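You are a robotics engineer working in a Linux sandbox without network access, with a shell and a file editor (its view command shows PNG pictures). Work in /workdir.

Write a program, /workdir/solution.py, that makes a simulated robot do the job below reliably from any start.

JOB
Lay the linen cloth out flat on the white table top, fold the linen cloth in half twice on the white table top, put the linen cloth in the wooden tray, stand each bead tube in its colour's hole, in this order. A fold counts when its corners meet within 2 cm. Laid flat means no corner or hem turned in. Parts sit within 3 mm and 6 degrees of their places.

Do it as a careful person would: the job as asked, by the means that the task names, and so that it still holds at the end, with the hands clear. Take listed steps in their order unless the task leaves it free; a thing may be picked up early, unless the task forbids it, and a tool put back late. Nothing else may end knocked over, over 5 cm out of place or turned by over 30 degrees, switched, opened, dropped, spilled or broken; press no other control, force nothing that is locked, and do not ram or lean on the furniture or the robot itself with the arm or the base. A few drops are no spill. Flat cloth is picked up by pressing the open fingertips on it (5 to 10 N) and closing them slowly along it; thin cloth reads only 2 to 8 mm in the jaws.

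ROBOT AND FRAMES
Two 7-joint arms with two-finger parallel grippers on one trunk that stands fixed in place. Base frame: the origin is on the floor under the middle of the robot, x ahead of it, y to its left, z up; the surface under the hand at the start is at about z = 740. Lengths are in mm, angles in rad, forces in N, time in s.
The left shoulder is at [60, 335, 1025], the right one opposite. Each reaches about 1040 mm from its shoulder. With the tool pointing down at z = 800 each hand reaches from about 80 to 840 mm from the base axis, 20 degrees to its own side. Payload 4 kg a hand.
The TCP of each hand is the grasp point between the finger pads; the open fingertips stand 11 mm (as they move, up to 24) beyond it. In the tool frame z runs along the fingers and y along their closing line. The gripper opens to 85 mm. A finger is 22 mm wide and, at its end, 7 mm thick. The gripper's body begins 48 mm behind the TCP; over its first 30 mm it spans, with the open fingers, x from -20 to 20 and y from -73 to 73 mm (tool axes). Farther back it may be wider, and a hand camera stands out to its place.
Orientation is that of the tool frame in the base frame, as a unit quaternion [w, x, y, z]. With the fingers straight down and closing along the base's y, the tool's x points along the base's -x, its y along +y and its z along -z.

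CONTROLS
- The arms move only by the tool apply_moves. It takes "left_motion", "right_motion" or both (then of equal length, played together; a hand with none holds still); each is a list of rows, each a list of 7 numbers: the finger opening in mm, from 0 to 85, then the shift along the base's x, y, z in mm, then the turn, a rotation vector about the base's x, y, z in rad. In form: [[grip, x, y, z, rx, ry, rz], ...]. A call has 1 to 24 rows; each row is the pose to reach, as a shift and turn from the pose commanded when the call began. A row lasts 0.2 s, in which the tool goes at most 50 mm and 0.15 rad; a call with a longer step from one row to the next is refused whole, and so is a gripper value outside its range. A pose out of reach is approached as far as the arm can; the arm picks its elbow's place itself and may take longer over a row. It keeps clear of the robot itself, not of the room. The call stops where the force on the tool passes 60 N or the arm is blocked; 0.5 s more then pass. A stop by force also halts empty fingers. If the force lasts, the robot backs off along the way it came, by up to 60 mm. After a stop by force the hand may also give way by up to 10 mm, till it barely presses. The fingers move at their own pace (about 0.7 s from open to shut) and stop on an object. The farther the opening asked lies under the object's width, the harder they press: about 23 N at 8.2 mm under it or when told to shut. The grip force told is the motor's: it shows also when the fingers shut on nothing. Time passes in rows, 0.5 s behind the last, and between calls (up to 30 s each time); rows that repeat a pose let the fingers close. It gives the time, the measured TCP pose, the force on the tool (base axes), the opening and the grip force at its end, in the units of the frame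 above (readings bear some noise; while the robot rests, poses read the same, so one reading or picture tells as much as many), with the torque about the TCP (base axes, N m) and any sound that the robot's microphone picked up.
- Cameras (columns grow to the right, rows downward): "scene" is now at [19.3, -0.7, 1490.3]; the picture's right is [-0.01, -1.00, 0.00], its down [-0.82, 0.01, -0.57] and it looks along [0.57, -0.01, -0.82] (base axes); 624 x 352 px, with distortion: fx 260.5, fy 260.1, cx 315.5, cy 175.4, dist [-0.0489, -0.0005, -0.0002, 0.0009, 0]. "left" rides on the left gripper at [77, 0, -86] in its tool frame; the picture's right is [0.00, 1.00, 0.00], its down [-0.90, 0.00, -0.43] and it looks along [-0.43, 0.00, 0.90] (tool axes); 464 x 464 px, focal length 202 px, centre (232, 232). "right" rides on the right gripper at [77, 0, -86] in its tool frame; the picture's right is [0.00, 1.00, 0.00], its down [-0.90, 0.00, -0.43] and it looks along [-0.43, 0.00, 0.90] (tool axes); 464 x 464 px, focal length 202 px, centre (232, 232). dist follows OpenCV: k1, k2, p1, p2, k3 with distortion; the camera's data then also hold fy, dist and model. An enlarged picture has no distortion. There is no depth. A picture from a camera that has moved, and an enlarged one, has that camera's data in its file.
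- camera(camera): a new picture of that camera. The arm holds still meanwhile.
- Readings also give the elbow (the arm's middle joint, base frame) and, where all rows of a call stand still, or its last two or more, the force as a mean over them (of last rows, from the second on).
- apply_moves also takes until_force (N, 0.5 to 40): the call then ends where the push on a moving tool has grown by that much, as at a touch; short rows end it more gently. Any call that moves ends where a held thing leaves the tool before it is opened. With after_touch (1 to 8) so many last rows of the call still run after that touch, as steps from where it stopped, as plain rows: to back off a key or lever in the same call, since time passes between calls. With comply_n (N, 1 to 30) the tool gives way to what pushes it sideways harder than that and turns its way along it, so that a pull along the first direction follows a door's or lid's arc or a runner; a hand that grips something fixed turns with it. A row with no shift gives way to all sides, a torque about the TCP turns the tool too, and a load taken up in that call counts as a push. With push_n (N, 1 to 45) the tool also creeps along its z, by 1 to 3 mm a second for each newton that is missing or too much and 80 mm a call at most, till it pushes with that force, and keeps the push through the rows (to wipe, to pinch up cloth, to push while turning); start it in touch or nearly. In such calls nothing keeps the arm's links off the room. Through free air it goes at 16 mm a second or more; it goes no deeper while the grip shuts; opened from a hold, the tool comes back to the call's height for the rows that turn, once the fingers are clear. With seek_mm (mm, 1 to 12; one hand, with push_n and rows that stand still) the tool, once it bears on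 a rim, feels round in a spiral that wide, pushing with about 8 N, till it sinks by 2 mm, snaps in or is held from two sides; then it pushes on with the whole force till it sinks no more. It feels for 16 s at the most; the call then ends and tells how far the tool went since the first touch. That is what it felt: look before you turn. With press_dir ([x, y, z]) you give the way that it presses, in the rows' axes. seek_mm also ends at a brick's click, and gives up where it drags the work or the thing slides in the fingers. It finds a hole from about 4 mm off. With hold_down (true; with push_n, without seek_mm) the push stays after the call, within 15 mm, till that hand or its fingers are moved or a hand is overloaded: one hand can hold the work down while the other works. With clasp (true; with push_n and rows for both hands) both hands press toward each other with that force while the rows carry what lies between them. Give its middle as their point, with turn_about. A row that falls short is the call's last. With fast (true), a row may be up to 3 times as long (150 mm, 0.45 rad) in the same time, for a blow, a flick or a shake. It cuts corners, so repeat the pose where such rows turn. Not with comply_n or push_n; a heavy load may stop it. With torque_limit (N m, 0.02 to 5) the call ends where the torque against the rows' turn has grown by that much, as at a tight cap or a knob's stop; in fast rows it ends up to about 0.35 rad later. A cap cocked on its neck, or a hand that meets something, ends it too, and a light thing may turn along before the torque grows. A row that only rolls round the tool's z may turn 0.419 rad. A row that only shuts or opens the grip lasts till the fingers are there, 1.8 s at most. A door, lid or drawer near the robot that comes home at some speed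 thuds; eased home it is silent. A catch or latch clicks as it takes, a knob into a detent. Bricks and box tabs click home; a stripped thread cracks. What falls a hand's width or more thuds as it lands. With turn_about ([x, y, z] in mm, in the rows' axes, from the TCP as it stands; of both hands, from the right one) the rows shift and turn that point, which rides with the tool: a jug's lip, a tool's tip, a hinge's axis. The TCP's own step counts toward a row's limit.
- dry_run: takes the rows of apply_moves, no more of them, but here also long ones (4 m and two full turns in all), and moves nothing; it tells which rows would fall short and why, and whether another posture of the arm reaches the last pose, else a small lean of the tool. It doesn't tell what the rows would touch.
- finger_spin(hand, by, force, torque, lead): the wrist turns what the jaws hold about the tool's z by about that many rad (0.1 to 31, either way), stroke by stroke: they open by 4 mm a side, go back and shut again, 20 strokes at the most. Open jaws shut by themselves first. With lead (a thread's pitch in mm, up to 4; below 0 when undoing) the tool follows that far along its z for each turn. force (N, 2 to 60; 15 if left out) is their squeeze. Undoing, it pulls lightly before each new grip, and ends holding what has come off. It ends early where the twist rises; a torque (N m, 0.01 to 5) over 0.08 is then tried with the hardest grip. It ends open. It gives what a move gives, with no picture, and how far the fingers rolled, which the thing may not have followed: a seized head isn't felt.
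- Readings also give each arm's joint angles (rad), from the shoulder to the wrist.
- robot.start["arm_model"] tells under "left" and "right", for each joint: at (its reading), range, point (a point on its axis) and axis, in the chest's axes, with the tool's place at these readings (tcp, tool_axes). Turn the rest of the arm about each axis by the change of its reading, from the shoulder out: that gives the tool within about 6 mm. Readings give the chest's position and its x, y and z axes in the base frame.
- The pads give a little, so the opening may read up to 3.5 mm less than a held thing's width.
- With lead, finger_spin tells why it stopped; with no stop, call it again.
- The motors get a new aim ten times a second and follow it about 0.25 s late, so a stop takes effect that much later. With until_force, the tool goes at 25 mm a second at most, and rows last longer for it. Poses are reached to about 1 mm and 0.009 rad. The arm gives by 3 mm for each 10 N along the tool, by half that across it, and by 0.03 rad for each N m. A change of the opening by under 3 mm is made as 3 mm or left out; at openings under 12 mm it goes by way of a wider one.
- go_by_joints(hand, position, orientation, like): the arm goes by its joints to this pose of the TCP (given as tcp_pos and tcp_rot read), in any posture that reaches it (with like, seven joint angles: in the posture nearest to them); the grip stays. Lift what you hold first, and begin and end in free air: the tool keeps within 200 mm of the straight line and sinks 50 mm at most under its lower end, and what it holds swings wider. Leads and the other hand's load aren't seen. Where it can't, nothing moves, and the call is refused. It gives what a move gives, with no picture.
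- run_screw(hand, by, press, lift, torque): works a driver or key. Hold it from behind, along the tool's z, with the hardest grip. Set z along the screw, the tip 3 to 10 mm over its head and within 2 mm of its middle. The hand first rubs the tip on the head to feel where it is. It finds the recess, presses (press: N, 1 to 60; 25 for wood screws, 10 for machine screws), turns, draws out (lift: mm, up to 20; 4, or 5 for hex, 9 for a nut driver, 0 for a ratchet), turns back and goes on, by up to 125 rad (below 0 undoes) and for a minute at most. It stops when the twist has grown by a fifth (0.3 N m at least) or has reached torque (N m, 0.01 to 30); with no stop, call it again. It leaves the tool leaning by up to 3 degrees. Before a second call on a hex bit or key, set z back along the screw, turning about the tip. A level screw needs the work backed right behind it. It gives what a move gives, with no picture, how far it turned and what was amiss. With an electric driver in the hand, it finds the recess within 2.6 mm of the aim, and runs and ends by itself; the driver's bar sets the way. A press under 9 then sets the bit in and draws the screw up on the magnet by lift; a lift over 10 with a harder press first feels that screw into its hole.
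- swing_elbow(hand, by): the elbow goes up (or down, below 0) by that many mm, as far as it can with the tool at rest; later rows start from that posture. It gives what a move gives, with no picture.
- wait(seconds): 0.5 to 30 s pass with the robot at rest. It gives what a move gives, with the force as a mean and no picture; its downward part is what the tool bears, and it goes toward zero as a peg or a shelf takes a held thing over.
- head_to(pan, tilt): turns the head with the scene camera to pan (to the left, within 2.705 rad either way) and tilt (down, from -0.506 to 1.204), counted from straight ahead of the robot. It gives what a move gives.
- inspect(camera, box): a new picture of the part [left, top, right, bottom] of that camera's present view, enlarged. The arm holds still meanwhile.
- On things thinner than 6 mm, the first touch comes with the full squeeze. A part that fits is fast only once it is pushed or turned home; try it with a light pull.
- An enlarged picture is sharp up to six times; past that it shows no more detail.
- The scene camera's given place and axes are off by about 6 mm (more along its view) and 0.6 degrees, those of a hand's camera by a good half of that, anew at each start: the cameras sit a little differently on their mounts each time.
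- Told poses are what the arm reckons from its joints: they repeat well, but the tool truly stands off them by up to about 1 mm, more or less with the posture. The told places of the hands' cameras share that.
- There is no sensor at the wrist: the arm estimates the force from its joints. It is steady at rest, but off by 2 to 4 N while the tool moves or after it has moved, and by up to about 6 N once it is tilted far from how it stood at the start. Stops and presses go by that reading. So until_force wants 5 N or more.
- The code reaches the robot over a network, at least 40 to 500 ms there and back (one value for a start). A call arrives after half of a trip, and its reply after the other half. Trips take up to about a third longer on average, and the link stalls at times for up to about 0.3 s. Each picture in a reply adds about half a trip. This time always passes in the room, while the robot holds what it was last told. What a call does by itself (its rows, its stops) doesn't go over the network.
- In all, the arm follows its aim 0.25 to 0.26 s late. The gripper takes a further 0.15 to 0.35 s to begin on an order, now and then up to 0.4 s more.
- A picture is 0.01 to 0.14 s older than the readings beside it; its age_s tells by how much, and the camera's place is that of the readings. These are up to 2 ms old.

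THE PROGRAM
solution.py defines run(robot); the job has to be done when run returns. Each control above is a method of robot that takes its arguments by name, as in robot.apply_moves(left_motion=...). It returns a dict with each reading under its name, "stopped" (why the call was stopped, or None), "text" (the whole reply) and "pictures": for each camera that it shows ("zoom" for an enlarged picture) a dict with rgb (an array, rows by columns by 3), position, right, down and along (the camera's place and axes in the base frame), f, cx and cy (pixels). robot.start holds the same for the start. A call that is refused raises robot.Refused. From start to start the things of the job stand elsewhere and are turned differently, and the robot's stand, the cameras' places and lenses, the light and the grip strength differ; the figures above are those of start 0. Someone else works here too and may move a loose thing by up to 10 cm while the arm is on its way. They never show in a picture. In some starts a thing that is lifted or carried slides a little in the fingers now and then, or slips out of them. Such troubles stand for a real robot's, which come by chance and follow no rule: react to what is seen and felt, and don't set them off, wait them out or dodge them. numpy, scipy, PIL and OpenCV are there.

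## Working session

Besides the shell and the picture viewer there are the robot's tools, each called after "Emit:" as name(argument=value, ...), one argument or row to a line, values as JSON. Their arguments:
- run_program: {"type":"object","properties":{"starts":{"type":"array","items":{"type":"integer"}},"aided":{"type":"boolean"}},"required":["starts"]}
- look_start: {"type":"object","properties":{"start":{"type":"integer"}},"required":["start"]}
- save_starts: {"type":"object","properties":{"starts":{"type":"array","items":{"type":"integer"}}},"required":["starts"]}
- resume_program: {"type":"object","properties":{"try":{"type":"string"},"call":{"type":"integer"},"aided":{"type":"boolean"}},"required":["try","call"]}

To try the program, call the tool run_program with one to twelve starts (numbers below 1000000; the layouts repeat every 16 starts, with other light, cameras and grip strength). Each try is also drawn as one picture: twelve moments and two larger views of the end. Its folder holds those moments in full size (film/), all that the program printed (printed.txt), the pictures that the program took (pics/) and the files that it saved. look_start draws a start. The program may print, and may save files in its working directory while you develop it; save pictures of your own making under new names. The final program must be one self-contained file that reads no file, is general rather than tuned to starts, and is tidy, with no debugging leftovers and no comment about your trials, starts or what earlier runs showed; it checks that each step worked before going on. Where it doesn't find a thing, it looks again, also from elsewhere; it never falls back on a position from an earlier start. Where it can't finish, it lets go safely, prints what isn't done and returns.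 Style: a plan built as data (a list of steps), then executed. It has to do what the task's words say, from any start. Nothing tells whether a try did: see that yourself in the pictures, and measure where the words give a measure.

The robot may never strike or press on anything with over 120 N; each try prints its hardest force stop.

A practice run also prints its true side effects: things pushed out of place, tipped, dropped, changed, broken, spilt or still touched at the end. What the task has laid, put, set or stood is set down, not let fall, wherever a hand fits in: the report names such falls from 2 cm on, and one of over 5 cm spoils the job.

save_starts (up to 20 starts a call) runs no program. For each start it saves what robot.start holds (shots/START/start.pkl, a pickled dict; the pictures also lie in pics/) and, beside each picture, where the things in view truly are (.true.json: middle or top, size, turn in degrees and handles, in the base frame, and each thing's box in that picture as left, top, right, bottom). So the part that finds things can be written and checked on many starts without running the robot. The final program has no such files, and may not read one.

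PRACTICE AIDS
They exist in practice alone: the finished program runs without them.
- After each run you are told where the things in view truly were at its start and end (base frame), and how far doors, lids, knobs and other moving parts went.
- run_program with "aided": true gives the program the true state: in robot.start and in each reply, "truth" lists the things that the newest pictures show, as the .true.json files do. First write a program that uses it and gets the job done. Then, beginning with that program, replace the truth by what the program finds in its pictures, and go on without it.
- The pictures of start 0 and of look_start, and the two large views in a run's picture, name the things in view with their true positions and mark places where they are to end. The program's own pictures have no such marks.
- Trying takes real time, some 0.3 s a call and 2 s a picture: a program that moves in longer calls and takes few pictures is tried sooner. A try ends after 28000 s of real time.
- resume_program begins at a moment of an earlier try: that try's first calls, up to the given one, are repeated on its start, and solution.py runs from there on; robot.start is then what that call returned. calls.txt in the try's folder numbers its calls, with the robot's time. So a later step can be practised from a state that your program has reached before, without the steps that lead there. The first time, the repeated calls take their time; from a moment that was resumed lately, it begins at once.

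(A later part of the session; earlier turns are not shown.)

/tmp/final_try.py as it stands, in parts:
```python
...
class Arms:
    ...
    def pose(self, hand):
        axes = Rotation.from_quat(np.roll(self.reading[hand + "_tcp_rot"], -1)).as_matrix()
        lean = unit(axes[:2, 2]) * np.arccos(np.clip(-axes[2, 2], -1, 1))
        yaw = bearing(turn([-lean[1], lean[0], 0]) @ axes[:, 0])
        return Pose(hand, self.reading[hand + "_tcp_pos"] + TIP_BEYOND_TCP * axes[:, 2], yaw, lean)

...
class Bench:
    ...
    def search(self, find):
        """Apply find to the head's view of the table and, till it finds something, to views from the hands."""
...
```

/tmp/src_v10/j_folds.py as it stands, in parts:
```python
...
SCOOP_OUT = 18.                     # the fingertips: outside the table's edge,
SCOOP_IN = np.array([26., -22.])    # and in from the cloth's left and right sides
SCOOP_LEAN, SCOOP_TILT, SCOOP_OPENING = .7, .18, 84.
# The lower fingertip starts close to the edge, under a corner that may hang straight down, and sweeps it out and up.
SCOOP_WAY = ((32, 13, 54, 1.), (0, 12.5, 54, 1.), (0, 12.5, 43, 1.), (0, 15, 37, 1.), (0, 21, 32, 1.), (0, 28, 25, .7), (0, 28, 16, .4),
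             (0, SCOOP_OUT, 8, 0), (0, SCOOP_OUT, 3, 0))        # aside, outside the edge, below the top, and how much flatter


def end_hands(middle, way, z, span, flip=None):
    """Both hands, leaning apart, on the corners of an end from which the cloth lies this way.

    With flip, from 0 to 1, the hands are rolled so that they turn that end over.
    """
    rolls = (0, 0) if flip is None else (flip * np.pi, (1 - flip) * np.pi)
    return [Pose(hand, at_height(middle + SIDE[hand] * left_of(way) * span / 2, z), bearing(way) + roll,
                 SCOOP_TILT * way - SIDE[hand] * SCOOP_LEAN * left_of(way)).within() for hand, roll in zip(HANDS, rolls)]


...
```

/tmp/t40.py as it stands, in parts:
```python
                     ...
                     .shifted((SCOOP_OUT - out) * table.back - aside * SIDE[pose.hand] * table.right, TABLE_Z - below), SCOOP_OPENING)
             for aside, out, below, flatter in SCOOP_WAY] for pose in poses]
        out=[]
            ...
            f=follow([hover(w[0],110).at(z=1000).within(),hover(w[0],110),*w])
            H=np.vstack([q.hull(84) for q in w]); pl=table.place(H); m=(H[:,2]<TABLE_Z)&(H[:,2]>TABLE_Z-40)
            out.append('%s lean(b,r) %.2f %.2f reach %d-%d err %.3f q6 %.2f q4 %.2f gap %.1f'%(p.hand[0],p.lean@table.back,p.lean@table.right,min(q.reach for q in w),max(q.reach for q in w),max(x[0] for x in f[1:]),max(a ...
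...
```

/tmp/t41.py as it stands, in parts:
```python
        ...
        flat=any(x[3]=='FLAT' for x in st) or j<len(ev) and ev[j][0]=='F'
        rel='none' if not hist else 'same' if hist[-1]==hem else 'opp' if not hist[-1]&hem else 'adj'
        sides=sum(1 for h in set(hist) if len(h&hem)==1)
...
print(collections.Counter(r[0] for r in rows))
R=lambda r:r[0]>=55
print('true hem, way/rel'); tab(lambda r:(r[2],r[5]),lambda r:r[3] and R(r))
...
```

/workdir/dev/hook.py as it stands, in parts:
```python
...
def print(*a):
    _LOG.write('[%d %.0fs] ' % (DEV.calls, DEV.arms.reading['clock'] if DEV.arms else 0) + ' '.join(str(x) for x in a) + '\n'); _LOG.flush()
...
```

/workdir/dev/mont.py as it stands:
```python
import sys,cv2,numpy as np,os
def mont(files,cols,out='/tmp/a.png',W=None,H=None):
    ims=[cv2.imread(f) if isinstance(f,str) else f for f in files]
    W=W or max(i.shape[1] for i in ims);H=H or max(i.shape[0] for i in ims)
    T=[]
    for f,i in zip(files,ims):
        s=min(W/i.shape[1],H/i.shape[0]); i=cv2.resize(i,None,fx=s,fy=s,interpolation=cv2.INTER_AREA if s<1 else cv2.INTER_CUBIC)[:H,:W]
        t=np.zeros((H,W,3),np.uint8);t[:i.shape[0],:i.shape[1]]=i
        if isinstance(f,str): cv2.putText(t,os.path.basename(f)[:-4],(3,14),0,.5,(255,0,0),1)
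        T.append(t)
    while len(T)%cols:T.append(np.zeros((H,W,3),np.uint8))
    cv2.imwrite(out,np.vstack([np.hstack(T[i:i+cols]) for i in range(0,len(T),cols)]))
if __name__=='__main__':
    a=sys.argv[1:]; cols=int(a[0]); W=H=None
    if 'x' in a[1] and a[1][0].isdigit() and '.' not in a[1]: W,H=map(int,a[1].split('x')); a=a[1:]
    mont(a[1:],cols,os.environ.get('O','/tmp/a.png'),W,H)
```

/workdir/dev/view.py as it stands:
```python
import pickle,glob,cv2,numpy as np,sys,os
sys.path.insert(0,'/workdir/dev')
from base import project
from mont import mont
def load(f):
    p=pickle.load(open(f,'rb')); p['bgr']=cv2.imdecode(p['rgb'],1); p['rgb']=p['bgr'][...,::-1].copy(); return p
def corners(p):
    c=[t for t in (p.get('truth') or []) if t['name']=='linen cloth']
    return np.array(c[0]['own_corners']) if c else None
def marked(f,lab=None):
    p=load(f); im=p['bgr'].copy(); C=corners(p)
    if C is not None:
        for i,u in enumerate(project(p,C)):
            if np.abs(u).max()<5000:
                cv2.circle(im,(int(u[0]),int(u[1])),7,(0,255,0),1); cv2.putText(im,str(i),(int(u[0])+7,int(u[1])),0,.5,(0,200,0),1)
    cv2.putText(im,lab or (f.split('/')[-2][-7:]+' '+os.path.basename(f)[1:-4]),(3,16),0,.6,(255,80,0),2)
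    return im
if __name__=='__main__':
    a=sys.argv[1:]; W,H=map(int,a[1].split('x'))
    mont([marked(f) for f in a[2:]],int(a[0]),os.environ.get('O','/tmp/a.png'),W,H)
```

```bash
cd /workdir; for s in 65 68 70 72 73 75 66 77 78; do echo == $s; grep -E 'frame|aloft|in tray|far corner|tent|slide' runs/073_start$s/log.txt | sed -E "s/'//g; s/ +/ /g" | cut -c1-175 | head -24; done
```

```text
== 65
[98 239s] tent [2.0, 2.0] seen [[101.0, 103.0], [101.0, 103.0]] true [-104.1 -100.5 102.7 98.5] [-132.1 137.4 132.9 -131.6]
[106 263s] frame [278. 138.3 278.2 138.3] fill 0.98 split 0 {21: 6, 30: 14}
[106 263s] frame [278. 138.3 278.2 138.3] fill 0.98 split 0 {21: 6, 30: 14}
[106 263s] slide 1.58 [162. 112.1] [165. 107.1]
[114 288s] frame [273.7 139.6 258.9 139.6] fill 0.97 split 0 {21: 6, 30: 26}
[124 319s] far corner [232.1 232.8] (array([229.7, 242.6]), 92) [[229, 182, 90], [231, 244, 5], [227, 245, 1], [217, 185, 76]]
[133 340s] frame [144.9 143.2 143.8 136.6] fill 0.96 split 0 {10: 7, 20: 12, 21: 6, 30: 18, 31: 15, 32: 12}
[133 340s] frame [144.9 143.2 143.8 136.6] fill 0.96 split 0 {10: 7, 20: 12, 21: 6, 30: 18, 31: 15, 32: 12}
[133 340s] slide -1.56 [165.1 181.7] [165. 40.2]
[141 368s] frame [140.9 141.1 134.9 139.6] fill 0.95 split 0 {10: 5, 20: 13, 21: 9, 30: 14, 31: 9, 32: 12}
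[149 394s] aloft {10: 7, 20: 12, 21: 5, 30: 10, 31: 4, 32: 3} [-0.1 0.1]
[157 414s] in tray 3.906200361899323 0.9597956736234907 [-5.2 6.9] {10: 6, 20: 13, 21: 7, 30: 17, 31: 14, 32: 17} 776.0
== 68
[484 1148s] tent [1.9, 1.9] seen [[98.0, 101.0], [90.0, 92.0]] true [-100.2 -76.5 92.6 97.8] [-138.4 132.5 139.4 -129.7]
[492 1168s] frame [287.6 124.5 277.6 139.2] fill 0.99 split 0 {21: 24, 30: 9}
[492 1168s] frame [287.6 124.5 277.6 139.2] fill 0.99 split 0 {21: 24, 30: 9}
[492 1168s] slide 1.54 [158.6 114.9] [165. 109.3]
[500 1192s] frame [285.5 125.7 278.8 140.1] fill 0.97 split 0 {21: 25, 30: 9}
[510 1220s] far corner [227.9 241.1] (array([219.4, 239.5]), 93) [[222, 198, 91], [211, 227, 20], [219, 241, 1], [214, 200, 82]]
[519 1239s] frame [140.4 139. 145.9 143. ] fill 0.97 split 0 {10: 22, 20: 11, 21: 23, 30: 14, 31: 18, 32: 13}
[519 1239s] frame [140.4 139. 145.9 143. ] fill 0.97 split 0 {10: 22, 20: 11, 21: 23, 30: 14, 31: 18, 32: 13}
[519 1239s] slide -1.61 [156.4 176.4] [165. 39.6]
[527 1265s] frame [138.3 138.8 141.5 140.3] fill 0.98 split 0 {10: 21, 20: 14, 21: 24, 30: 13, 31: 14, 32: 16}
[536 1290s] aloft {10: 25, 20: 12, 21: 18, 30: 10, 31: 20, 32: 4} [-0.5 0.3]
== 70
[100 230s] tent [2.0, 2.0] seen [[101.0, 106.0], [106.0, 104.0]] true [-103.6 102.4 103.9 -104.1] [ 140.3 132.6 -140.4 -132.7]
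[108 251s] frame [284.8 136.7 278.8 139.8] fill 0.97 split 0 {10: 6, 32: 15}
[108 251s] frame [284.8 136.7 278.8 139.8] fill 0.97 split 0 {10: 6, 32: 15}
[108 251s] slide 1.58 [168.3 111.6] [165. 108.9]
[116 274s] frame [265.6 134.8 277.6 138.8] fill 0.99 split 0 {10: 6, 32: 17}
[126 304s] far corner [230.3 235. ] (array([230.9, 230.4]), 80) [[232, 232, 1], [232, 225, 1], [216, 201, 84], [222, 181, 89]]
[135 323s] frame [139.6 140.7 142.6 142.1] fill 0.97 split 0 {10: 7, 20: 14, 21: 18, 30: 10, 31: 8, 32: 14}
[135 323s] frame [139.6 140.7 142.6 142.1] fill 0.97 split 0 {10: 7, 20: 14, 21: 18, 30: 10, 31: 8, 32: 14}
[135 323s] slide -1.49 [159.9 169.6] [165. 38.5]
[143 348s] frame [131.5 140.2 131.4 140. ] fill 0.97 split 0 {10: 11, 20: 19, 21: 27, 30: 11, 31: 20, 32: 10}
[152 374s] aloft {10: 15, 20: 8, 21: 22, 30: 2, 31: 17, 32: 6} [-0.3 -0.4]
[160 394s] in tray 7.073343175571267 0.9789386027934914 [-6.7 4.2] {10: 11, 20: 8, 21: 11, 30: 4, 31: 11, 32: 4} 775.0
== 72
[151 357s] tent [2.5, 2.0] seen [[103.0, 105.0], [99.0, 105.0]] true [ -99.7 104.3 98.9 -104.1] [ 141.4 135.9 -133.1 -129.6]
[159 379s] frame [275.9 139.1 281. 137. ] fill 0.98 split 0 {10: 7, 32: 9}
[159 379s] frame [275.9 139.1 281. 137. ] fill 0.98 split 0 {10: 7, 32: 9}
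[159 379s] slide 1.57 [149.7 109.9] [165. 107.3]
[167 403s] frame [265.4 138.4 254. 137.6] fill 0.99 split 0 {10: 8, 32: 24}
[177 432s] far corner [233. 229.6] (array([233.8, 229.4]), 89) [[234, 229, 1], [226, 231, 1], [216, 194, 80], [223, 183, 86]]
[186 451s] frame [140.8 143.8 144.3 134.3] fill 0.97 split 0 {10: 8, 20: 13, 21: 9, 30: 10, 31: 13, 32: 14}
[186 451s] frame [140.8 143.8 144.3 134.3] fill 0.97 split 0 {10: 8, 20: 13, 21: 9, 30: 10, 31: 13, 32: 14}
[186 451s] slide -1.51 [162.1 172.8] [165. 39.2]
[195 479s] frame [139.4 142.9 140.8 135.6] fill 0.97 split 0 {10: 7, 20: 16, 21: 14, 30: 4, 31: 8, 32: 13}
[203 504s] aloft {10: 10, 20: 14, 21: 19, 30: 7, 31: 15, 32: 7} [ 0.1 -0. ]
[211 522s] in tray -3.9395797264002113 0.9432522786024315 [-13.5 1.2] {10: 7, 20: 18, 21: 19, 30: 5, 31: 9, 32: 17} 776.0
== 73
[121 307s] tent [1.9, 1.9] seen [[97.0, 103.0], [105.0, 99.0]] true [ 99.7 100. -100. -100.6] [ 137.6 -127.9 -133.2 136.3]
[129 330s] frame [281.7 137.3 281.9 137.2] fill 0.99 split 0 {21: 3, 30: 14}
[129 330s] frame [281.7 137.3 281.9 137.2] fill 0.99 split 0 {21: 3, 30: 14}
[129 330s] slide 1.56 [172.2 114.7] [165. 108.9]
[137 354s] frame [276.7 137.4 262.1 137.5] fill 0.98 split 0 {21: 5, 30: 13}
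[147 385s] far corner [229.1 237.1] (array([223.8, 238.9]), 118) [[225, 240, 1], [214, 197, 82], [218, 195, 87], [232, 232, 10]]
[156 405s] frame [146.9 143.1 141.8 137.6] fill 0.96 split 0 {10: 18, 20: 16, 21: 4, 30: 11, 31: 24, 32: 21}
[156 405s] frame [146.9 143.1 141.8 137.6] fill 0.96 split 0 {10: 18, 20: 16, 21: 4, 30: 11, 31: 24, 32: 21}
[156 405s] slide -1.60 [161.1 179.6] [165. 40.2]
[164 434s] frame [141.9 140.7 136.7 148.5] fill 0.95 split 0 {10: 16, 20: 20, 21: 8, 30: 10, 31: 24, 32: 28}
[172 459s] aloft {21: 11, 30: 79} None
[180 478s] in tray -51.19000839840572 1.2439084346237286 [ 2.4 25. ] {21: 8, 30: 46} 809.0
[235 618s] tent [1.9, 1.9] seen [[96.0, 96.0], [103.0, 104.0]] true [ 103.6 92.5 -95.5 -101.6] [ 136. -130.6 -133.6 137.3]
[243 640s] frame [277. 137.8 285.6 138.5] fill 0.98 split 0 {21: 4, 30: 6}
[243 640s] frame [277. 137.8 285.6 138.5] fill 0.98 split 0 {21: 4, 30: 6}
[243 640s] slide 1.55 [170.8 112.8] [165. 108.6]
[251 666s] frame [261.7 137.1 260.7 138. ] fill 0.98 split 0 {21: 3, 30: 6}
[261 697s] far corner [231.2 232.9] (array([234. , 226.4]), 91) [[234, 228, 1], [218, 195, 85], [223, 189, 88], [235, 224, 6]]
[270 718s] frame [139.3 140.2 142.1 140.3] fill 0.96 split 0 {10: 21, 20: 21, 21: 5, 30: 5, 31: 19, 32: 18}
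[270 718s] frame [139.3 140.2 142.1 140.3] fill 0.96 split 0 {10: 21, 20: 21, 21: 5, 30: 5, 31: 19, 32: 18}
[270 718s] slide -1.50 [162.4 170.7] [165. 38.3]
[278 744s] frame [138.2 141.6 131.5 136. ] fill 0.97 split 0 {10: 34, 20: 34, 21: 4, 30: 19, 31: 22, 32: 19}
[286 770s] aloft {10: 25, 20: 24, 21: 1, 30: 5, 31: 27, 32: 26} [-0.3 -0.1]
[294 790s] in tray -3.9483143541607433 1.0415430588096484 [-9.3 -0.6] {10: 15, 20: 19, 21: 8, 30: 6, 31: 18, 32: 23} 767.0
== 75
[96 253s] tent [2.0, 2.3] seen [[102.0, 101.0], [100.0, 103.0]] true [-102.7 -98.9 97.3 100.5] [ 137.9 -133.2 -135.1 135.2]
[104 276s] frame [280.1 137.4 280.1 138.4] fill 0.98 split 0 {21: 11, 30: 2}
[104 276s] frame [280.1 137.4 280.1 138.4] fill 0.98 split 0 {21: 11, 30: 2}
[104 276s] slide 1.59 [167.8 111.7] [165. 108.1]
[112 302s] frame [274.7 137.4 271.4 139.7] fill 0.97 split 0 {21: 18, 30: 3}
[122 334s] far corner [234. 233.9] (array([235.4, 230.8]), 88) [[236, 231, 1], [225, 181, 87], [220, 195, 85], [235, 228, 1]]
[131 356s] frame [150.3 143.6 143.2 142.3] fill 0.95 split 23 {10: 20, 20: 20, 21: 8, 30: 3, 31: 20, 32: 22}
[131 356s] frame [150.3 143.6 143.2 142.3] fill 0.95 split 23 {10: 20, 20: 20, 21: 8, 30: 3, 31: 20, 32: 22}
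[131 356s] slide -1.49 [167.7 177.1] [165. 41.4]
[139 384s] frame [154.7 148. 138.1 136.3] fill 0.95 split 32 {10: 29, 20: 31, 21: 17, 30: 3, 31: 29, 32: 32}
[331 869s] tent [2.0, 2.3] seen [[101.0, 102.0], [98.0, 103.0]] true [-102.2 98.8 101.3 -96.7] [-135.1 -136.2 133.8 138.9]
[339 892s] frame [281.4 136.1 279.2 138.7] fill 0.97 split 0 {10: 4, 32: 5}
[339 892s] frame [281.4 136.1 279.2 138.7] fill 0.97 split 0 {10: 4, 32: 5}
[339 892s] slide 1.56 [171.7 111.5] [165. 108.1]
[347 918s] frame [262.9 136.2 265.8 139.7] fill 0.96 split 0 {10: 11, 32: 6}
[357 950s] far corner [234.4 231.3] (array([231.9, 235. ]), 95) [[225, 186, 92], [219, 196, 87], [233, 234, 1], [227, 236, 2]]
[367 983s] frame [145.1 133. 140.1 129.9] fill 0.96 split 0 {10: 13, 20: 15, 21: 10, 30: 18, 31: 10, 32: 4}
[367 983s] frame [145.1 133. 140.1 129.9] fill 0.96 split 0 {10: 13, 20: 15, 21: 10, 30: 18, 31: 10, 32: 4}
[367 983s] slide -1.51 [169.3 178.6] [165. 39.3]
[375 1012s] frame [147.9 135.4 135.9 130.2] fill 0.94 split 18 {10: 13, 20: 23, 21: 15, 30: 23, 31: 14, 32: 1}
[389 1058s] frame [239.7 136.7 281.6 134.8] fill 0.97 split 33 {10: 7, 32: 32}
== 66
[100 246s] tent [2.0, 2.0] seen [[102.0, 104.0], [105.0, 102.0]] true [ 103.8 103.5 -101.6 -105.5] [ 143.2 -128.5 -130.1 140.1]
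[108 267s] frame [277.3 138.8 284.6 138.3] fill 0.98 split 0 {21: 8, 30: 7}
[108 267s] frame [277.3 138.8 284.6 138.3] fill 0.98 split 0 {21: 8, 30: 7}
[108 267s] slide 1.56 [163.7 110.8] [165. 108.5]
[116 293s] frame [259.4 138.7 256.9 138.2] fill 0.98 split 0 {21: 9, 30: 6}
[124 317s] frame [259.5 138.9 256.9 138.2] fill 0.98 split 0 {21: 9, 30: 6}
[132 340s] frame [259.7 138.8 256.8 138.3] fill 0.98 split 0 {21: 9, 30: 6}
[140 363s] frame [260. 138.9 257.2 138.3] fill 0.98 split 0 {21: 9, 30: 6}
[148 386s] frame [259.7 138.8 256.8 138.2] fill 0.98 split 0 {21: 9, 30: 6}
[156 409s] frame [259.5 138.6 256.8 138.7] fill 0.97 split 0 {21: 9, 30: 6}
[164 432s] frame [259.5 138.4 256.9 138.2] fill 0.98 split 0 {21: 9, 30: 6}
[172 455s] frame [259.6 138.8 257.2 138.3] fill 0.98 split 0 {21: 9, 30: 6}
== 77
[109 263s] tent [2.2, 2.2] seen [[102.0, 101.0], [101.0, 103.0]] true [-102.3 -101.2 99.6 104.3] [-132.5 141.2 136.8 -129.9]
[117 285s] frame [279.9 138.2 282.5 137.3] fill 0.99 split 0 {21: 10, 30: 3}
[117 285s] frame [279.9 138.2 282.5 137.3] fill 0.99 split 0 {21: 10, 30: 3}
[117 285s] slide 1.55 [176.8 112.3] [165. 108.6]
[125 310s] frame [267.5 138.7 262.8 137.4] fill 0.98 split 0 {21: 10, 30: 8}
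[133 333s] frame [267.5 138.9 262.5 137.5] fill 0.98 split 0 {21: 10, 30: 8}
[133 333s] slide 0.01 [163.2 113.1] [165. 106.]
[141 354s] frame [262.1 138.6 256.1 138.2] fill 0.98 split 0 {21: 10, 30: 12}
[149 376s] frame [262.2 138.6 255.9 138.9] fill 0.98 split 0 {21: 10, 30: 12}
[157 397s] frame [262.4 138.2 256.4 138.2] fill 0.98 split 0 {21: 10, 30: 12}
[165 420s] frame [262.1 138.6 255.8 138.2] fill 0.98 split 0 {21: 10, 30: 12}
[173 440s] frame [262.1 138.6 255.9 138.2] fill 0.98 split 0 {21: 10, 30: 12}
[181 462s] frame [261.8 138.2 255.7 138.2] fill 0.98 split 0 {21: 10, 30: 12}
[189 486s] frame [262.1 138. 256. 138.6] fill 0.98 split 0 {21: 10, 30: 12}
== 78
[131 314s] tent [2.3, 2.1] seen [[101.0, 104.0], [108.0, 102.0]] true [-106.6 96.9 101.7 -100.5] [ 135.9 131.6 -135. -137.9]
[139 335s] frame [280.8 137.9 279.9 139.4] fill 0.98 split 0 {10: 9, 32: 4}
[139 335s] frame [280.8 137.9 279.9 139.4] fill 0.98 split 0 {10: 9, 32: 4}
[139 335s] slide 1.56 [155.4 111.8] [165. 108.2]
[147 358s] frame [276. 137.8 263.4 139.9] fill 0.98 split 0 {10: 9, 32: 13}
[163 411s] frame [188. 94.3 252.6 129. ] fill 0.89 split 23 {32: 13}
[284 696s] tent [2.1, 2.1] seen [[103.0, 99.0], [98.0, 99.0]] true [-96.8 -97.4 99.7 96.2] [ 135.8 -136.2 -127.6 135.4]
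[292 717s] frame [277. 137. 277.2 137.1] fill 1.00 split 0 {21: 3, 30: 3}
[292 717s] frame [277. 137. 277.2 137.1] fill 1.00 split 0 {21: 3, 30: 3}
[292 717s] slide 1.57 [157.2 111.2] [165. 106.5]
[300 740s] frame [267.6 137.1 256.2 138.5] fill 0.98 split 0 {21: 14, 30: 3}
[316 793s] frame [108.4 176.3 314.5 124.9] fill 0.89 split 0 {21: 22, 30: 40}
[390 967s] tent [2.3, 2.1] seen [[104.0, 105.0], [100.0, 94.0]] true [ 95.5 -97.5 -103. 94.3] [ 136.7 137.5 -136.4 -125.3]
[398 988s] frame [281.4 136.9 277.6 135.7] fill 0.99 split 0 {10: 6, 32: 8}
[398 988s] frame [281.4 136.9 277.6 135.7] fill 0.99 split 0 {10: 6, 32: 8}
[398 988s] slide 1.56 [157.1 112.5] [165. 107.7]
[406 1011s] frame [273.8 135.9 255.9 137.9] fill 0.98 split 0 {10: 6, 32: 15}
[422 1062s] frame [184.4 81.3 274.1 137.7] fill 0.96 split 0 {10: 35, 32: 31}
```

```bash
cd /workdir; python3 - <<'E'
p='src/j_folds.py'; s=open(p).read()
old=s[s.index("SCOOP_LEAN, SCOOP_TILT, SCOOP_OPENING"):s.index("def end_hands")]
new='''SCOOP_LEAN, SCOOP_TILT, SCOOP_OPENING = .7, .18, 84.
# The ways of the lower fingertips: aside, outside the edge, below the top, and how much flatter the fingers lean.
# The right one starts close to the edge, under a loose corner that may hang straight down, and sweeps it out and up.
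SCOOP_WAY = {"left": ((32, SCOOP_OUT, 42, 0), (0, SCOOP_OUT, 42, 0), (0, SCOOP_OUT, 3, 0)),
             "right": ((32, 13, 54, 1.), (0, 12.5, 54, 1.), (0, 12.5, 43, 1.), (0, 15, 37, 1.), (0, 21, 32, 1.), (0, 28, 25, .7),
                       (0, 28, 16, .4), (0, SCOOP_OUT, 8, 0), (0, SCOOP_OUT, 3, 0))}


'''
s=s.replace(old,new)
s=s.replace("for aside, out, below, flatter in SCOOP_WAY] for pose in poses]","for aside, out, below, flatter in SCOOP_WAY[pose.hand]] for pose in poses]")
open(p,'w').write(s)
E
sed -i 's/in SCOOP_WAY\]/in SCOOP_WAY[pose.hand]]/; s/H=np.vstack(\[q.hull(84) for q in w\])/H=np.vstack([q.hull(84) for a,c in zip(w,w[1:]) for (q,) in poses_between([a],[c],5,.14)])/' /tmp/t40.py; cat dev/load.py | head -20; python3 /tmp/t40.py | cut -c1-85 | sed -n '2,4p;13,14p'; cat /tmp/t27.py; python3 /tmp/t27.py 073 | cut -c1-220
```

```text
import sys,glob,pickle,os,time
sys.path.insert(0,'/workdir/dev')
from view import load
from mont import mont
for _f in sorted(glob.glob('/workdir/src/[a-z]_*.py')): exec(compile(open(_f).read(),_f,'exec'))
def tru(p,n): return [t for t in p['truth'] if t['name']==n]
def true_table(p):
    t=tru(p,'white table top')[0]; y=np.radians(t['yaw']); back=heading(y+np.pi/2)
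    return Table(np.array(t['top'][:2])+340*left_of(back)-312.5*back,back)
def true_tray(p):
    T=tru(p,'wooden tray'); top=np.array([t for t in T if 'top' in t][0]['top'][:2]); c=[t for t in T if 'centre' in t][0]; mid=np.array(c['centre'][:2])
    y=np.radians(c['yaw']); u=max((heading(y+k*np.pi/2) for k in range(4)),key=lambda u:u@(mid-top))
    return Tray((top+mid-25*u)/2,u)
np.set_printoptions(precision=1,suppress=True,linewidth=200)
 [-2.2   2.2 ]
 [-3.05  3.05]
 [ 0.03  2.53]
5 [723. 426.] l lean(b,r) 0.18 0.70 reach 673-703 err 0.001 q6 1.80 q4 0.80 gap 5.0 r
6 [410. 363.] l lean(b,r) 0.18 0.70 reach 287-303 err 0.001 q6 0.70 q4 2.40 gap 5.0 r
import glob,re,ast,numpy as np,sys
for d in sorted(glob.glob('/workdir/runs/0[67]*_start*')):
    try: L=open(d+'/log.txt').read().split('\n')
    except: continue
    for i,l in enumerate(L[:-3]):
        m=re.search(r'end (\[\[.*?\]\]) (\[\[.*\]\])',l)
        if not m: continue
        ms=[re.match(r'\[\d+ \d+s\]\s+(\[[\d., ]+\]) (\[\[.*\]\])',L[i+k]) for k in (1,2)]
        m3=re.search(r'STATE.*?(\[\[.*\]\])',L[i+3])
        if not all(ms) or not m3: continue
        P=np.array(ast.literal_eval(m[1])); C=np.array(ast.literal_eval(m[2])); D,E=(np.array(ast.literal_eval(x[2])) for x in ms); F=np.array(ast.literal_eval(m3[1]))
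        near=np.where(C[:,1]<60)[0]; far=np.where(C[:,1]>=60)[0]
        if len(near)!=2: continue
        tip=np.array([P[2,0]-33,P[1,1]+P[2,1]+18-8])
        print(d[14:].replace('_start',' '),'P',P[1].astype(int),P[2].astype(int),'far',[X[far,:2].mean(0).round().astype(int).tolist() for X in (C,D,E,F)],'held',D[near].tolist(),'land-tip',(F[near,:2]-tip).astype(int).tolist(),'err',(F[near,:2]-F[far,:2].mean(0)).astype(int).tolist(),F[near,2], re.search(r'frame (\[.*?\])',L[i+4])[1])
066 19 P [233 -32] [233 250] far [[231, 245], [230, 243], [224, 247], [242, 249]] held [[226, -28, 22], [223, -24, 18]] land-tip [[42, -4], [41, -4]] err [[0, -25], [0, -25]] [27 27] [138.1 127.9 145.1 128.9]
067 19 P [235 -32] [233 250] far [[231, 245], [229, 239], [229, 235], [238, 238]] held [[228, -32, 20], [225, -26, 16]] land-tip [[37, 14], [33, 14]] err [[0, 4], [-4, 4]] [10  9] [139.7 128.8 142.2 135.7]
068 49 P [233 -31] [237 248] far [[237, 245], [227, 235], [226, 240], [230, 244]] held [[214, -6, 6], [225, -25, 18]] land-tip [[15, -1], [26, 13]] err [[-11, -18], [0, -4]] [18 21] [147.6 130.8 139.9 127.7]
068 50 P [230 -30] [232 246] far [[230, 244], [231, 232], [231, 223], [231, 223]] held [[231, -1, -32], [222, -27, 14]] land-tip [[-114, -135], [23, 4]] err [[-146, -132], [-9, 7]] [7 4] [137.7 158.1 140.7 144.9]
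068 53 P [233 -31] [236 250] far [[236, 244], [238, 231], [238, 230], [238, 230]] held [[213, -16, -1], [224, -32, 12]] land-tip [[4, 5], [20, 16]] err [[-30, 3], [-14, 14]] [15  3] [150.  137.2 145.3 140.9]
068 54 P [233 -30] [237 251] far [[234, 244], [232, 232], [232, 232], [234, 236]] held [[222, -26, 12], [229, -22, 22]] land-tip [[24, 10], [31, 9]] err [[-6, 5], [0, 4]] [4 5] [138.  136.7 143.1 141.2]
068 58 P [236 -29] [235 249] far [[234, 246], [230, 241], [232, 237], [232, 237]] held [[231, -12, -26], [225, -27, 14]] land-tip [[17, 3], [14, 17]] err [[-13, -4], [-16, 10]] [18  4] [149.  139.1 138.9 143.4]
068 59 P [235 -33] [231 251] far [[228, 248], [224, 232], [228, 228], [227, 228]] held [[221, -31, 15], [221, -24, 15]] land-tip [[14, 9], [15, 6]] err [[-15, 9], [-14, 6]] [7 9] [149.9 127.1 141.6 137.6]
068 62 P [229 -32] [237 249] far [[236, 244], [227, 236], [228, 235], [228, 236]] held [[220, -22, 18], [226, -23, 25]] land-tip [[25, 4], [32, 3]] err [[1, -4], [8, -5]] [4 5] [144.4 138.5 140.5 141.6]
```

```bash
cd /workdir; python3 dev/view.py 6 320x320 runs/073_start65/d1{26,33}_* runs/073_start70/d1{28,35,43}_* runs/073_start72/d186_* runs/073_start73/d1{49,56,64,70}_* runs/073_start73/d2{63,70,78}_* runs/073_start75/d1{24,31,39}_* runs/073_start75/d3{67,75}_* 2>&1 | tail -1; ls runs/073_start73/ | sed -n '25,60p' | tr '\n' ' '
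```

```text
d070_corner_near.pkl d071_corner_near.pkl d083_look_over.pkl d085_look_at_cloth.pkl d088_corner_near.pkl d089_corner_near.pkl d100_look_over.pkl d102_look_at_cloth.pkl d112_look_over.pkl d114_look_at_cloth.pkl d120_skirts.pkl d121_skirts.pkl d127_look_over.pkl d129_look_at_cloth.pkl d135_look_over.pkl d137_look_at_cloth.pkl d144_snap.pkl d147_corner_near.pkl d149_snap.pkl d154_look_over.pkl d156_look_at_cloth.pkl d162_look_over.pkl d164_look_at_cloth.pkl d170_snap.pkl d172_put_in_tray.pkl d174_snap.pkl d178_look_over.pkl d180_look_at_cloth.pkl d182_look_over.pkl d184_look_at_cloth.pkl d186_corner_near.pkl d195_look_over.pkl d197_look_at_cloth.pkl d200_corner_near.pkl d201_corner_near.pkl d214_look_over.pkl 
```

View /tmp/a.png

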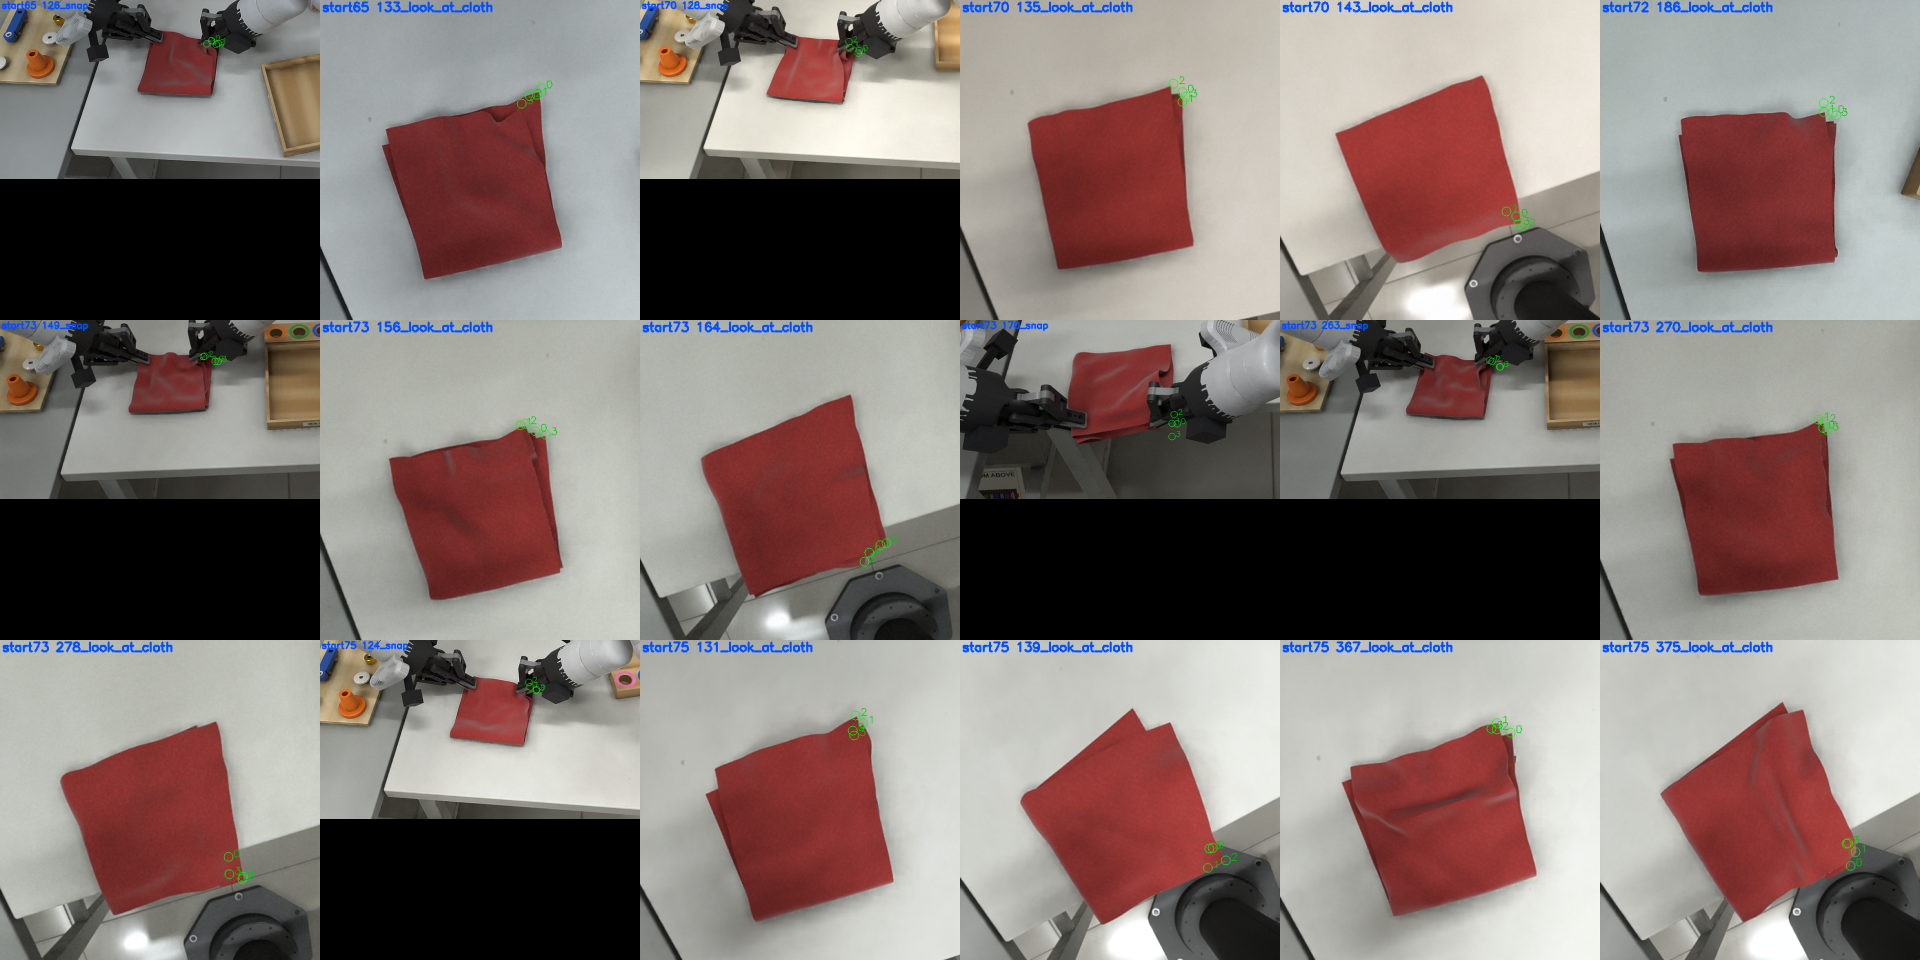

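```bash
cd /workdir; cat > /tmp/t43.py <<'E'
import glob,re,ast,numpy as np,sys
for d in sorted(sum((glob.glob('/workdir/runs/%s_start*'%a) for a in sys.argv[1:]),[])):
    L=[l for l in open(d+'/log.txt').read().split('\n') if 'POSTURE' not in l and 'SHORT' not in l]
    for i,l in enumerate(L[:-3]):
        m=re.search(r'far corner \[(.*?)\] (.*?) (\[\[.*\]\])',l)
        if not m: continue
        g=lambda s:np.array(ast.literal_eval(re.findall(r'(\[\[.*?\]\])',s)[-1]))
        M=g(l); B=g(L[i+1]); F=g(L[i+2]); H=g(L[i-1]); E=g(L[i-2])
        flap=np.where(M[:,2]>40)[0]; base=np.where(M[:,2]<=40)[0]
        seen=re.search(r'array\(\[(.*?)\]',m[2]); seen=np.array([float(x) for x in seen[1].split(',')]).round().astype(int) if seen else np.zeros(2,int)
        s=np.r_[seen,0]
        print(d[14:].replace('_start',' '),'seen',seen,'over',E[flap].tolist(),'held',H[flap].tolist(),'| base',(M[base]-s).tolist(),'->',(F[base]-s).tolist(),'| flap',(B[flap]-s).tolist(),'->',(F[flap]-s).tolist())
        for j in range(i+3,min(i+16,len(L))):
            if re.search(r'\]   end ',L[j]) and g(L[j])[:,1].max()<60: print('      out',g(L[j])[np.r_[base,flap]].tolist(),'held',g(L[j+1])[np.r_[base,flap]].tolist() if '[[' in L[j+1] else ''); break
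E
python3 /tmp/t43.py 069 070 071 072 073 | sed 's/, /,/g'
```

```text
072 58 seen [238 222] over [[231,-8,-26],[232,-20,-18]] held [[226,-22,10],[229,-26,15]] | base [[-1,2,2],[-1,1,1]] -> [[1,3,1],[0,2,1]] | flap [[-14,-5,29],[-10,-10,33]] -> [[-2,0,14],[4,-4,2]]
      out [[234,-19,-14],[233,-18,-14],[229,-25,-1],[231,-22,-14]] held [[223,-28,18],[218,-23,12],[222,-28,18],[223,-31,18]]
073 65 seen [230 243] over [[235,-23,-11],[229,-3,-26]] held [[232,-23,25],[220,-14,12]] | base [[1,1,5],[-3,2,1]] -> [[2,1,4],[-3,2,1]] | flap [[-6,-19,38],[-17,-16,24]] -> [[5,3,10],[-12,-3,7]]
      out [[230,-24,-6],[231,-17,-11],[232,-29,-7],[225,-18,-1]] held [[220,-26,20],[219,-21,18],[223,-31,24],[220,-22,22]]
073 68 seen [219 240] over [[231,-30,-8],[226,-23,-7]] held [[230,-30,18],[223,-22,10]] | base [[-8,-13,20],[0,1,1]] -> [[1,-13,19],[1,1,1]] | flap [[-6,-8,37],[-14,-6,28]] -> [[2,7,10],[-9,-2,9]]
      out [[213,-31,-2],[228,-19,-17],[233,-27,-7],[223,-21,-2]] held [[197,-35,7],[215,-27,6],[222,-32,15],[216,-26,10]]
073 70 seen [231 230] over [[226,-18,-25],[234,-18,-10]] held [[222,-31,7],[230,-21,18]] | base [[1,2,1],[1,-5,1]] -> [[2,2,1],[1,-5,1]] | flap [[-15,-1,29],[-10,-21,35]] -> [[-7,7,11],[2,-4,9]]
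      out [[232,-14,-23],[224,-7,-26],[233,-23,-6],[230,-22,-15]] held [[221,-31,13],[212,-28,3],[225,-28,20],[222,-31,15]]
073 72 seen [234 229] over [[229,-4,-28],[231,-21,-11]] held [[216,-26,5],[223,-24,14]] | base [[0,0,1],[-8,2,1]] -> [[0,0,1],[-8,2,1]] | flap [[-17,-2,26],[-11,-13,32]] -> [[-9,7,8],[0,-4,10]]
      out [[225,-25,-10],[226,-18,-8],[233,-22,3],[228,-26,-8]] held [[225,-22,14],[221,-14,10],[232,-18,24],[229,-22,19]]
073 73 seen [224 239] over [[229,-18,-11],[231,-21,-15]] held [[219,-23,8],[223,-28,12]] | base [[1,1,1],[8,-7,10]] -> [[1,4,2],[8,-3,8]] | flap [[-17,-6,28],[-13,-8,32]] -> [[-13,9,12],[-9,9,13]]
      out [[221,-22,-9],[215,-30,-10],[231,-17,2],[238,-17,-1]] held [[227,-2,-26],[221,-18,-31],[227,-21,11],[230,-11,15]]
073 73 seen [234 226] over [[227,-15,-22],[230,-15,-21]] held [[222,-25,10],[225,-27,15]] | base [[0,2,1],[1,-2,6]] -> [[0,2,1],[2,-1,5]] | flap [[-13,-5,31],[-9,-11,34]] -> [[-8,5,20],[-4,2,22]]
      out [[227,-9,-26],[222,-24,-17],[230,-27,3],[230,-30,0]] held [[217,-27,6],[216,-33,6],[231,-27,26],[231,-27,24]]
073 75 seen [235 231] over [[229,-19,-7],[223,-14,-23]] held [[225,-21,16],[220,-27,9]] | base [[1,0,1],[0,-3,1]] -> [[0,3,2],[0,0,1]] | flap [[-9,-18,33],[-12,-4,30]] -> [[4,1,21],[0,8,21]]
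073 75 seen [232 235] over [[219,-24,-19],[217,-16,-27]] held [[215,-32,17],[209,-33,9]] | base [[1,-1,1],[-5,1,2]] -> [[3,-2,1],[-1,0,1]] | flap [[-7,-12,37],[-12,-1,31]] -> [[10,-10,11],[2,0,11]]
      out [[226,-12,-15],[227,-12,-14],[219,-30,-3],[228,-21,-3]] held 
```

```bash
cd /workdir; sed -i "s/else 'opp' if not hist\[-1\]&hem else 'adj'/else 'opp' if not hist[-1]\&hem else 'adj-'+(lambda p:'first' if p is None else 'back' if p==hem else 'on' if not p\&hem else 'x')(next((h for h in hist[::-1] if h!=hist[-1]),None))/" /tmp/t41.py; sed -i 's/^R=lambda r:r\[0\]>=55/R=lambda r:r[0]>=42 and r[8]>.7/' /tmp/t41.py; python3 /tmp/t41.py | sed -n '2,14p;/near only/,$p'; grep -h 'in tray' runs/068_*/log.txt runs/072*/log.txt | cut -c1-150; grep -h -B1 aloft runs/07[23]_*/log.txt | grep -v '^--' | cut -c1-120
```

```text
true hem, way/rel
   ('away', 'adj-back') n 11 flat 0.18 first 0.88 best 0.91 >=.94: 0.36
   ('away', 'adj-first') n 11 flat 0.55 first 0.90 best 0.92 >=.94: 0.55
   ('away', 'adj-on') n 9 flat 0.67 first 0.89 best 0.94 >=.94: 0.78
   ('away', 'adj-x') n 8 flat 0.25 first 0.87 best 0.88 >=.94: 0.25
   ('away', 'none') n 2 flat 0.50 first 0.91 best 0.93 >=.94: 0.50
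   ('away', 'opp') n 17 flat 0.12 first 0.86 best 0.87 >=.94: 0.12
   ('away', 'same') n 25 flat 0.24 first 0.87 best 0.90 >=.94: 0.32
   ('toward', 'adj-back') n 2 flat 0.00 first 0.84 best 0.84 >=.94: 0.50
   ('toward', 'adj-first') n 5 flat 0.20 first 0.84 best 0.85 >=.94: 0.20
   ('toward', 'adj-on') n 3 flat 0.00 first 0.87 best 0.87 >=.94: 0.33
   ('toward', 'adj-x') n 3 flat 0.00 first 0.87 best 0.87 >=.94: 0.00
   ('toward', 'none') n 4 flat 0.00 first 0.90 best 0.90 >=.94: 0.00
near only
   ('away', 'adj-back') n 7 flat 0.00 first 0.83 best 0.85 >=.94: 0.00
   ('away', 'adj-first') n 2 flat 1.00 first 0.91 best 0.97 >=.94: 1.00
   ('away', 'adj-on') n 2 flat 0.00 first 0.80 best 0.80 >=.94: 0.00
   ('away', 'adj-x') n 3 flat 0.00 first 0.80 best 0.80 >=.94: 0.00
   ('away', 'none') n 1 flat 0.00 first 0.92 best 0.92 >=.94: 0.00
   ('away', 'opp') n 9 flat 0.11 first 0.89 best 0.89 >=.94: 0.33
   ('away', 'same') n 4 flat 0.00 first 0.83 best 0.84 >=.94: 0.00
   ('toward', 'adj-first') n 1 flat 0.00 first 0.81 best 0.81 >=.94: 0.00
   ('toward', 'opp') n 6 flat 0.00 first 0.82 best 0.82 >=.94: 0.00
   ('toward', 'same') n 4 flat 0.00 first 0.74 best 0.74 >=.94: 0.00
[314 732s]   in tray 2.106876881656504 1.0253670371024632 [-9.5 -2.4] {'10': 15, '20': 14, '21': 5, '30': 17, '31': 8, '32': 4} 768.0
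[173 456s]   in tray -0.4812078251327563 0.9102554548395307 [-15.2  -1.8] {'10': 14, '20': 3, '21': 14, '30': 1, '31': 15, '32': 3} 779.0
[169 453s]   in tray -3.549782356614074 0.962794376173368 [-14.5   3.2] {'10': 12, '20': 14, '21': 20, '30': 21, '31': 27, '32': 21} 779.0
[186 496s]   in tray 8.000199443554123 0.9655786824239636 [0.3 7.7] {'10': 11, '20': 15, '21': 5, '30': 23, '31': 12, '32': 10} 778.0
[170 479s]   in tray 0.17615403752827774 1.0132147984325237 [-8.2  8.6] {'10': 5, '20': 7, '21': 6, '30': 9, '31': 9, '32': 4} 766.0
[45 455s]   in tray 0.8709579923154394 0.9996304923147455 [-13.3  11.9] {'10': 11, '20': 14, '21': 5, '30': 14, '31': 10, '32': 6} 766.0
[34 428s]    [3.2, 2.9] [[222, -28, 18], [223, -31, 18], [223, -28, 18], [218, -23, 12]]
[37 435s]   aloft {'10': 4, '20': 1, '21': 4, '30': 9, '31': 12, '32': 9} [0.4 0.5]
[147 388s]    [2.8, 2.8] [[223, -31, 24], [220, -26, 20], [219, -21, 18], [220, -22, 22]]
[149 394s]   aloft {'10': 7, '20': 12, '21': 5, '30': 10, '31': 4, '32': 3} [-0.1  0.1]
[533 1283s]    [3.5, 2.7] [[222, -32, 15], [197, -35, 7], [215, -27, 6], [216, -26, 10]]
[536 1290s]   aloft {'10': 25, '20': 12, '21': 18, '30': 10, '31': 20, '32': 4} [-0.5  0.3]
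[149 367s]    [3.1, 2.7] [[221, -31, 13], [212, -28, 3], [225, -28, 20], [222, -31, 15]]
[152 374s]   aloft {'10': 15, '20': 8, '21': 22, '30': 2, '31': 17, '32': 6} [-0.3 -0.4]
[201 498s]    [8.5, 2.8] [[225, -22, 14], [221, -14, 10], [232, -18, 24], [229, -22, 19]]
[203 504s]   aloft {'10': 10, '20': 14, '21': 19, '30': 7, '31': 15, '32': 7} [ 0.1 -0. ]
[170 453s]    [9.6, 2.6] [[227, -2, -26], [227, -21, 11], [230, -11, 15], [221, -18, -31]]
[172 459s]   aloft {'21': 11, '30': 79} None
[284 764s]    [3.2, 3.5] [[217, -27, 6], [231, -27, 26], [231, -27, 24], [216, -33, 6]]
[286 770s]   aloft {'10': 25, '20': 24, '21': 1, '30': 5, '31': 27, '32': 26} [-0.3 -0.1]
```

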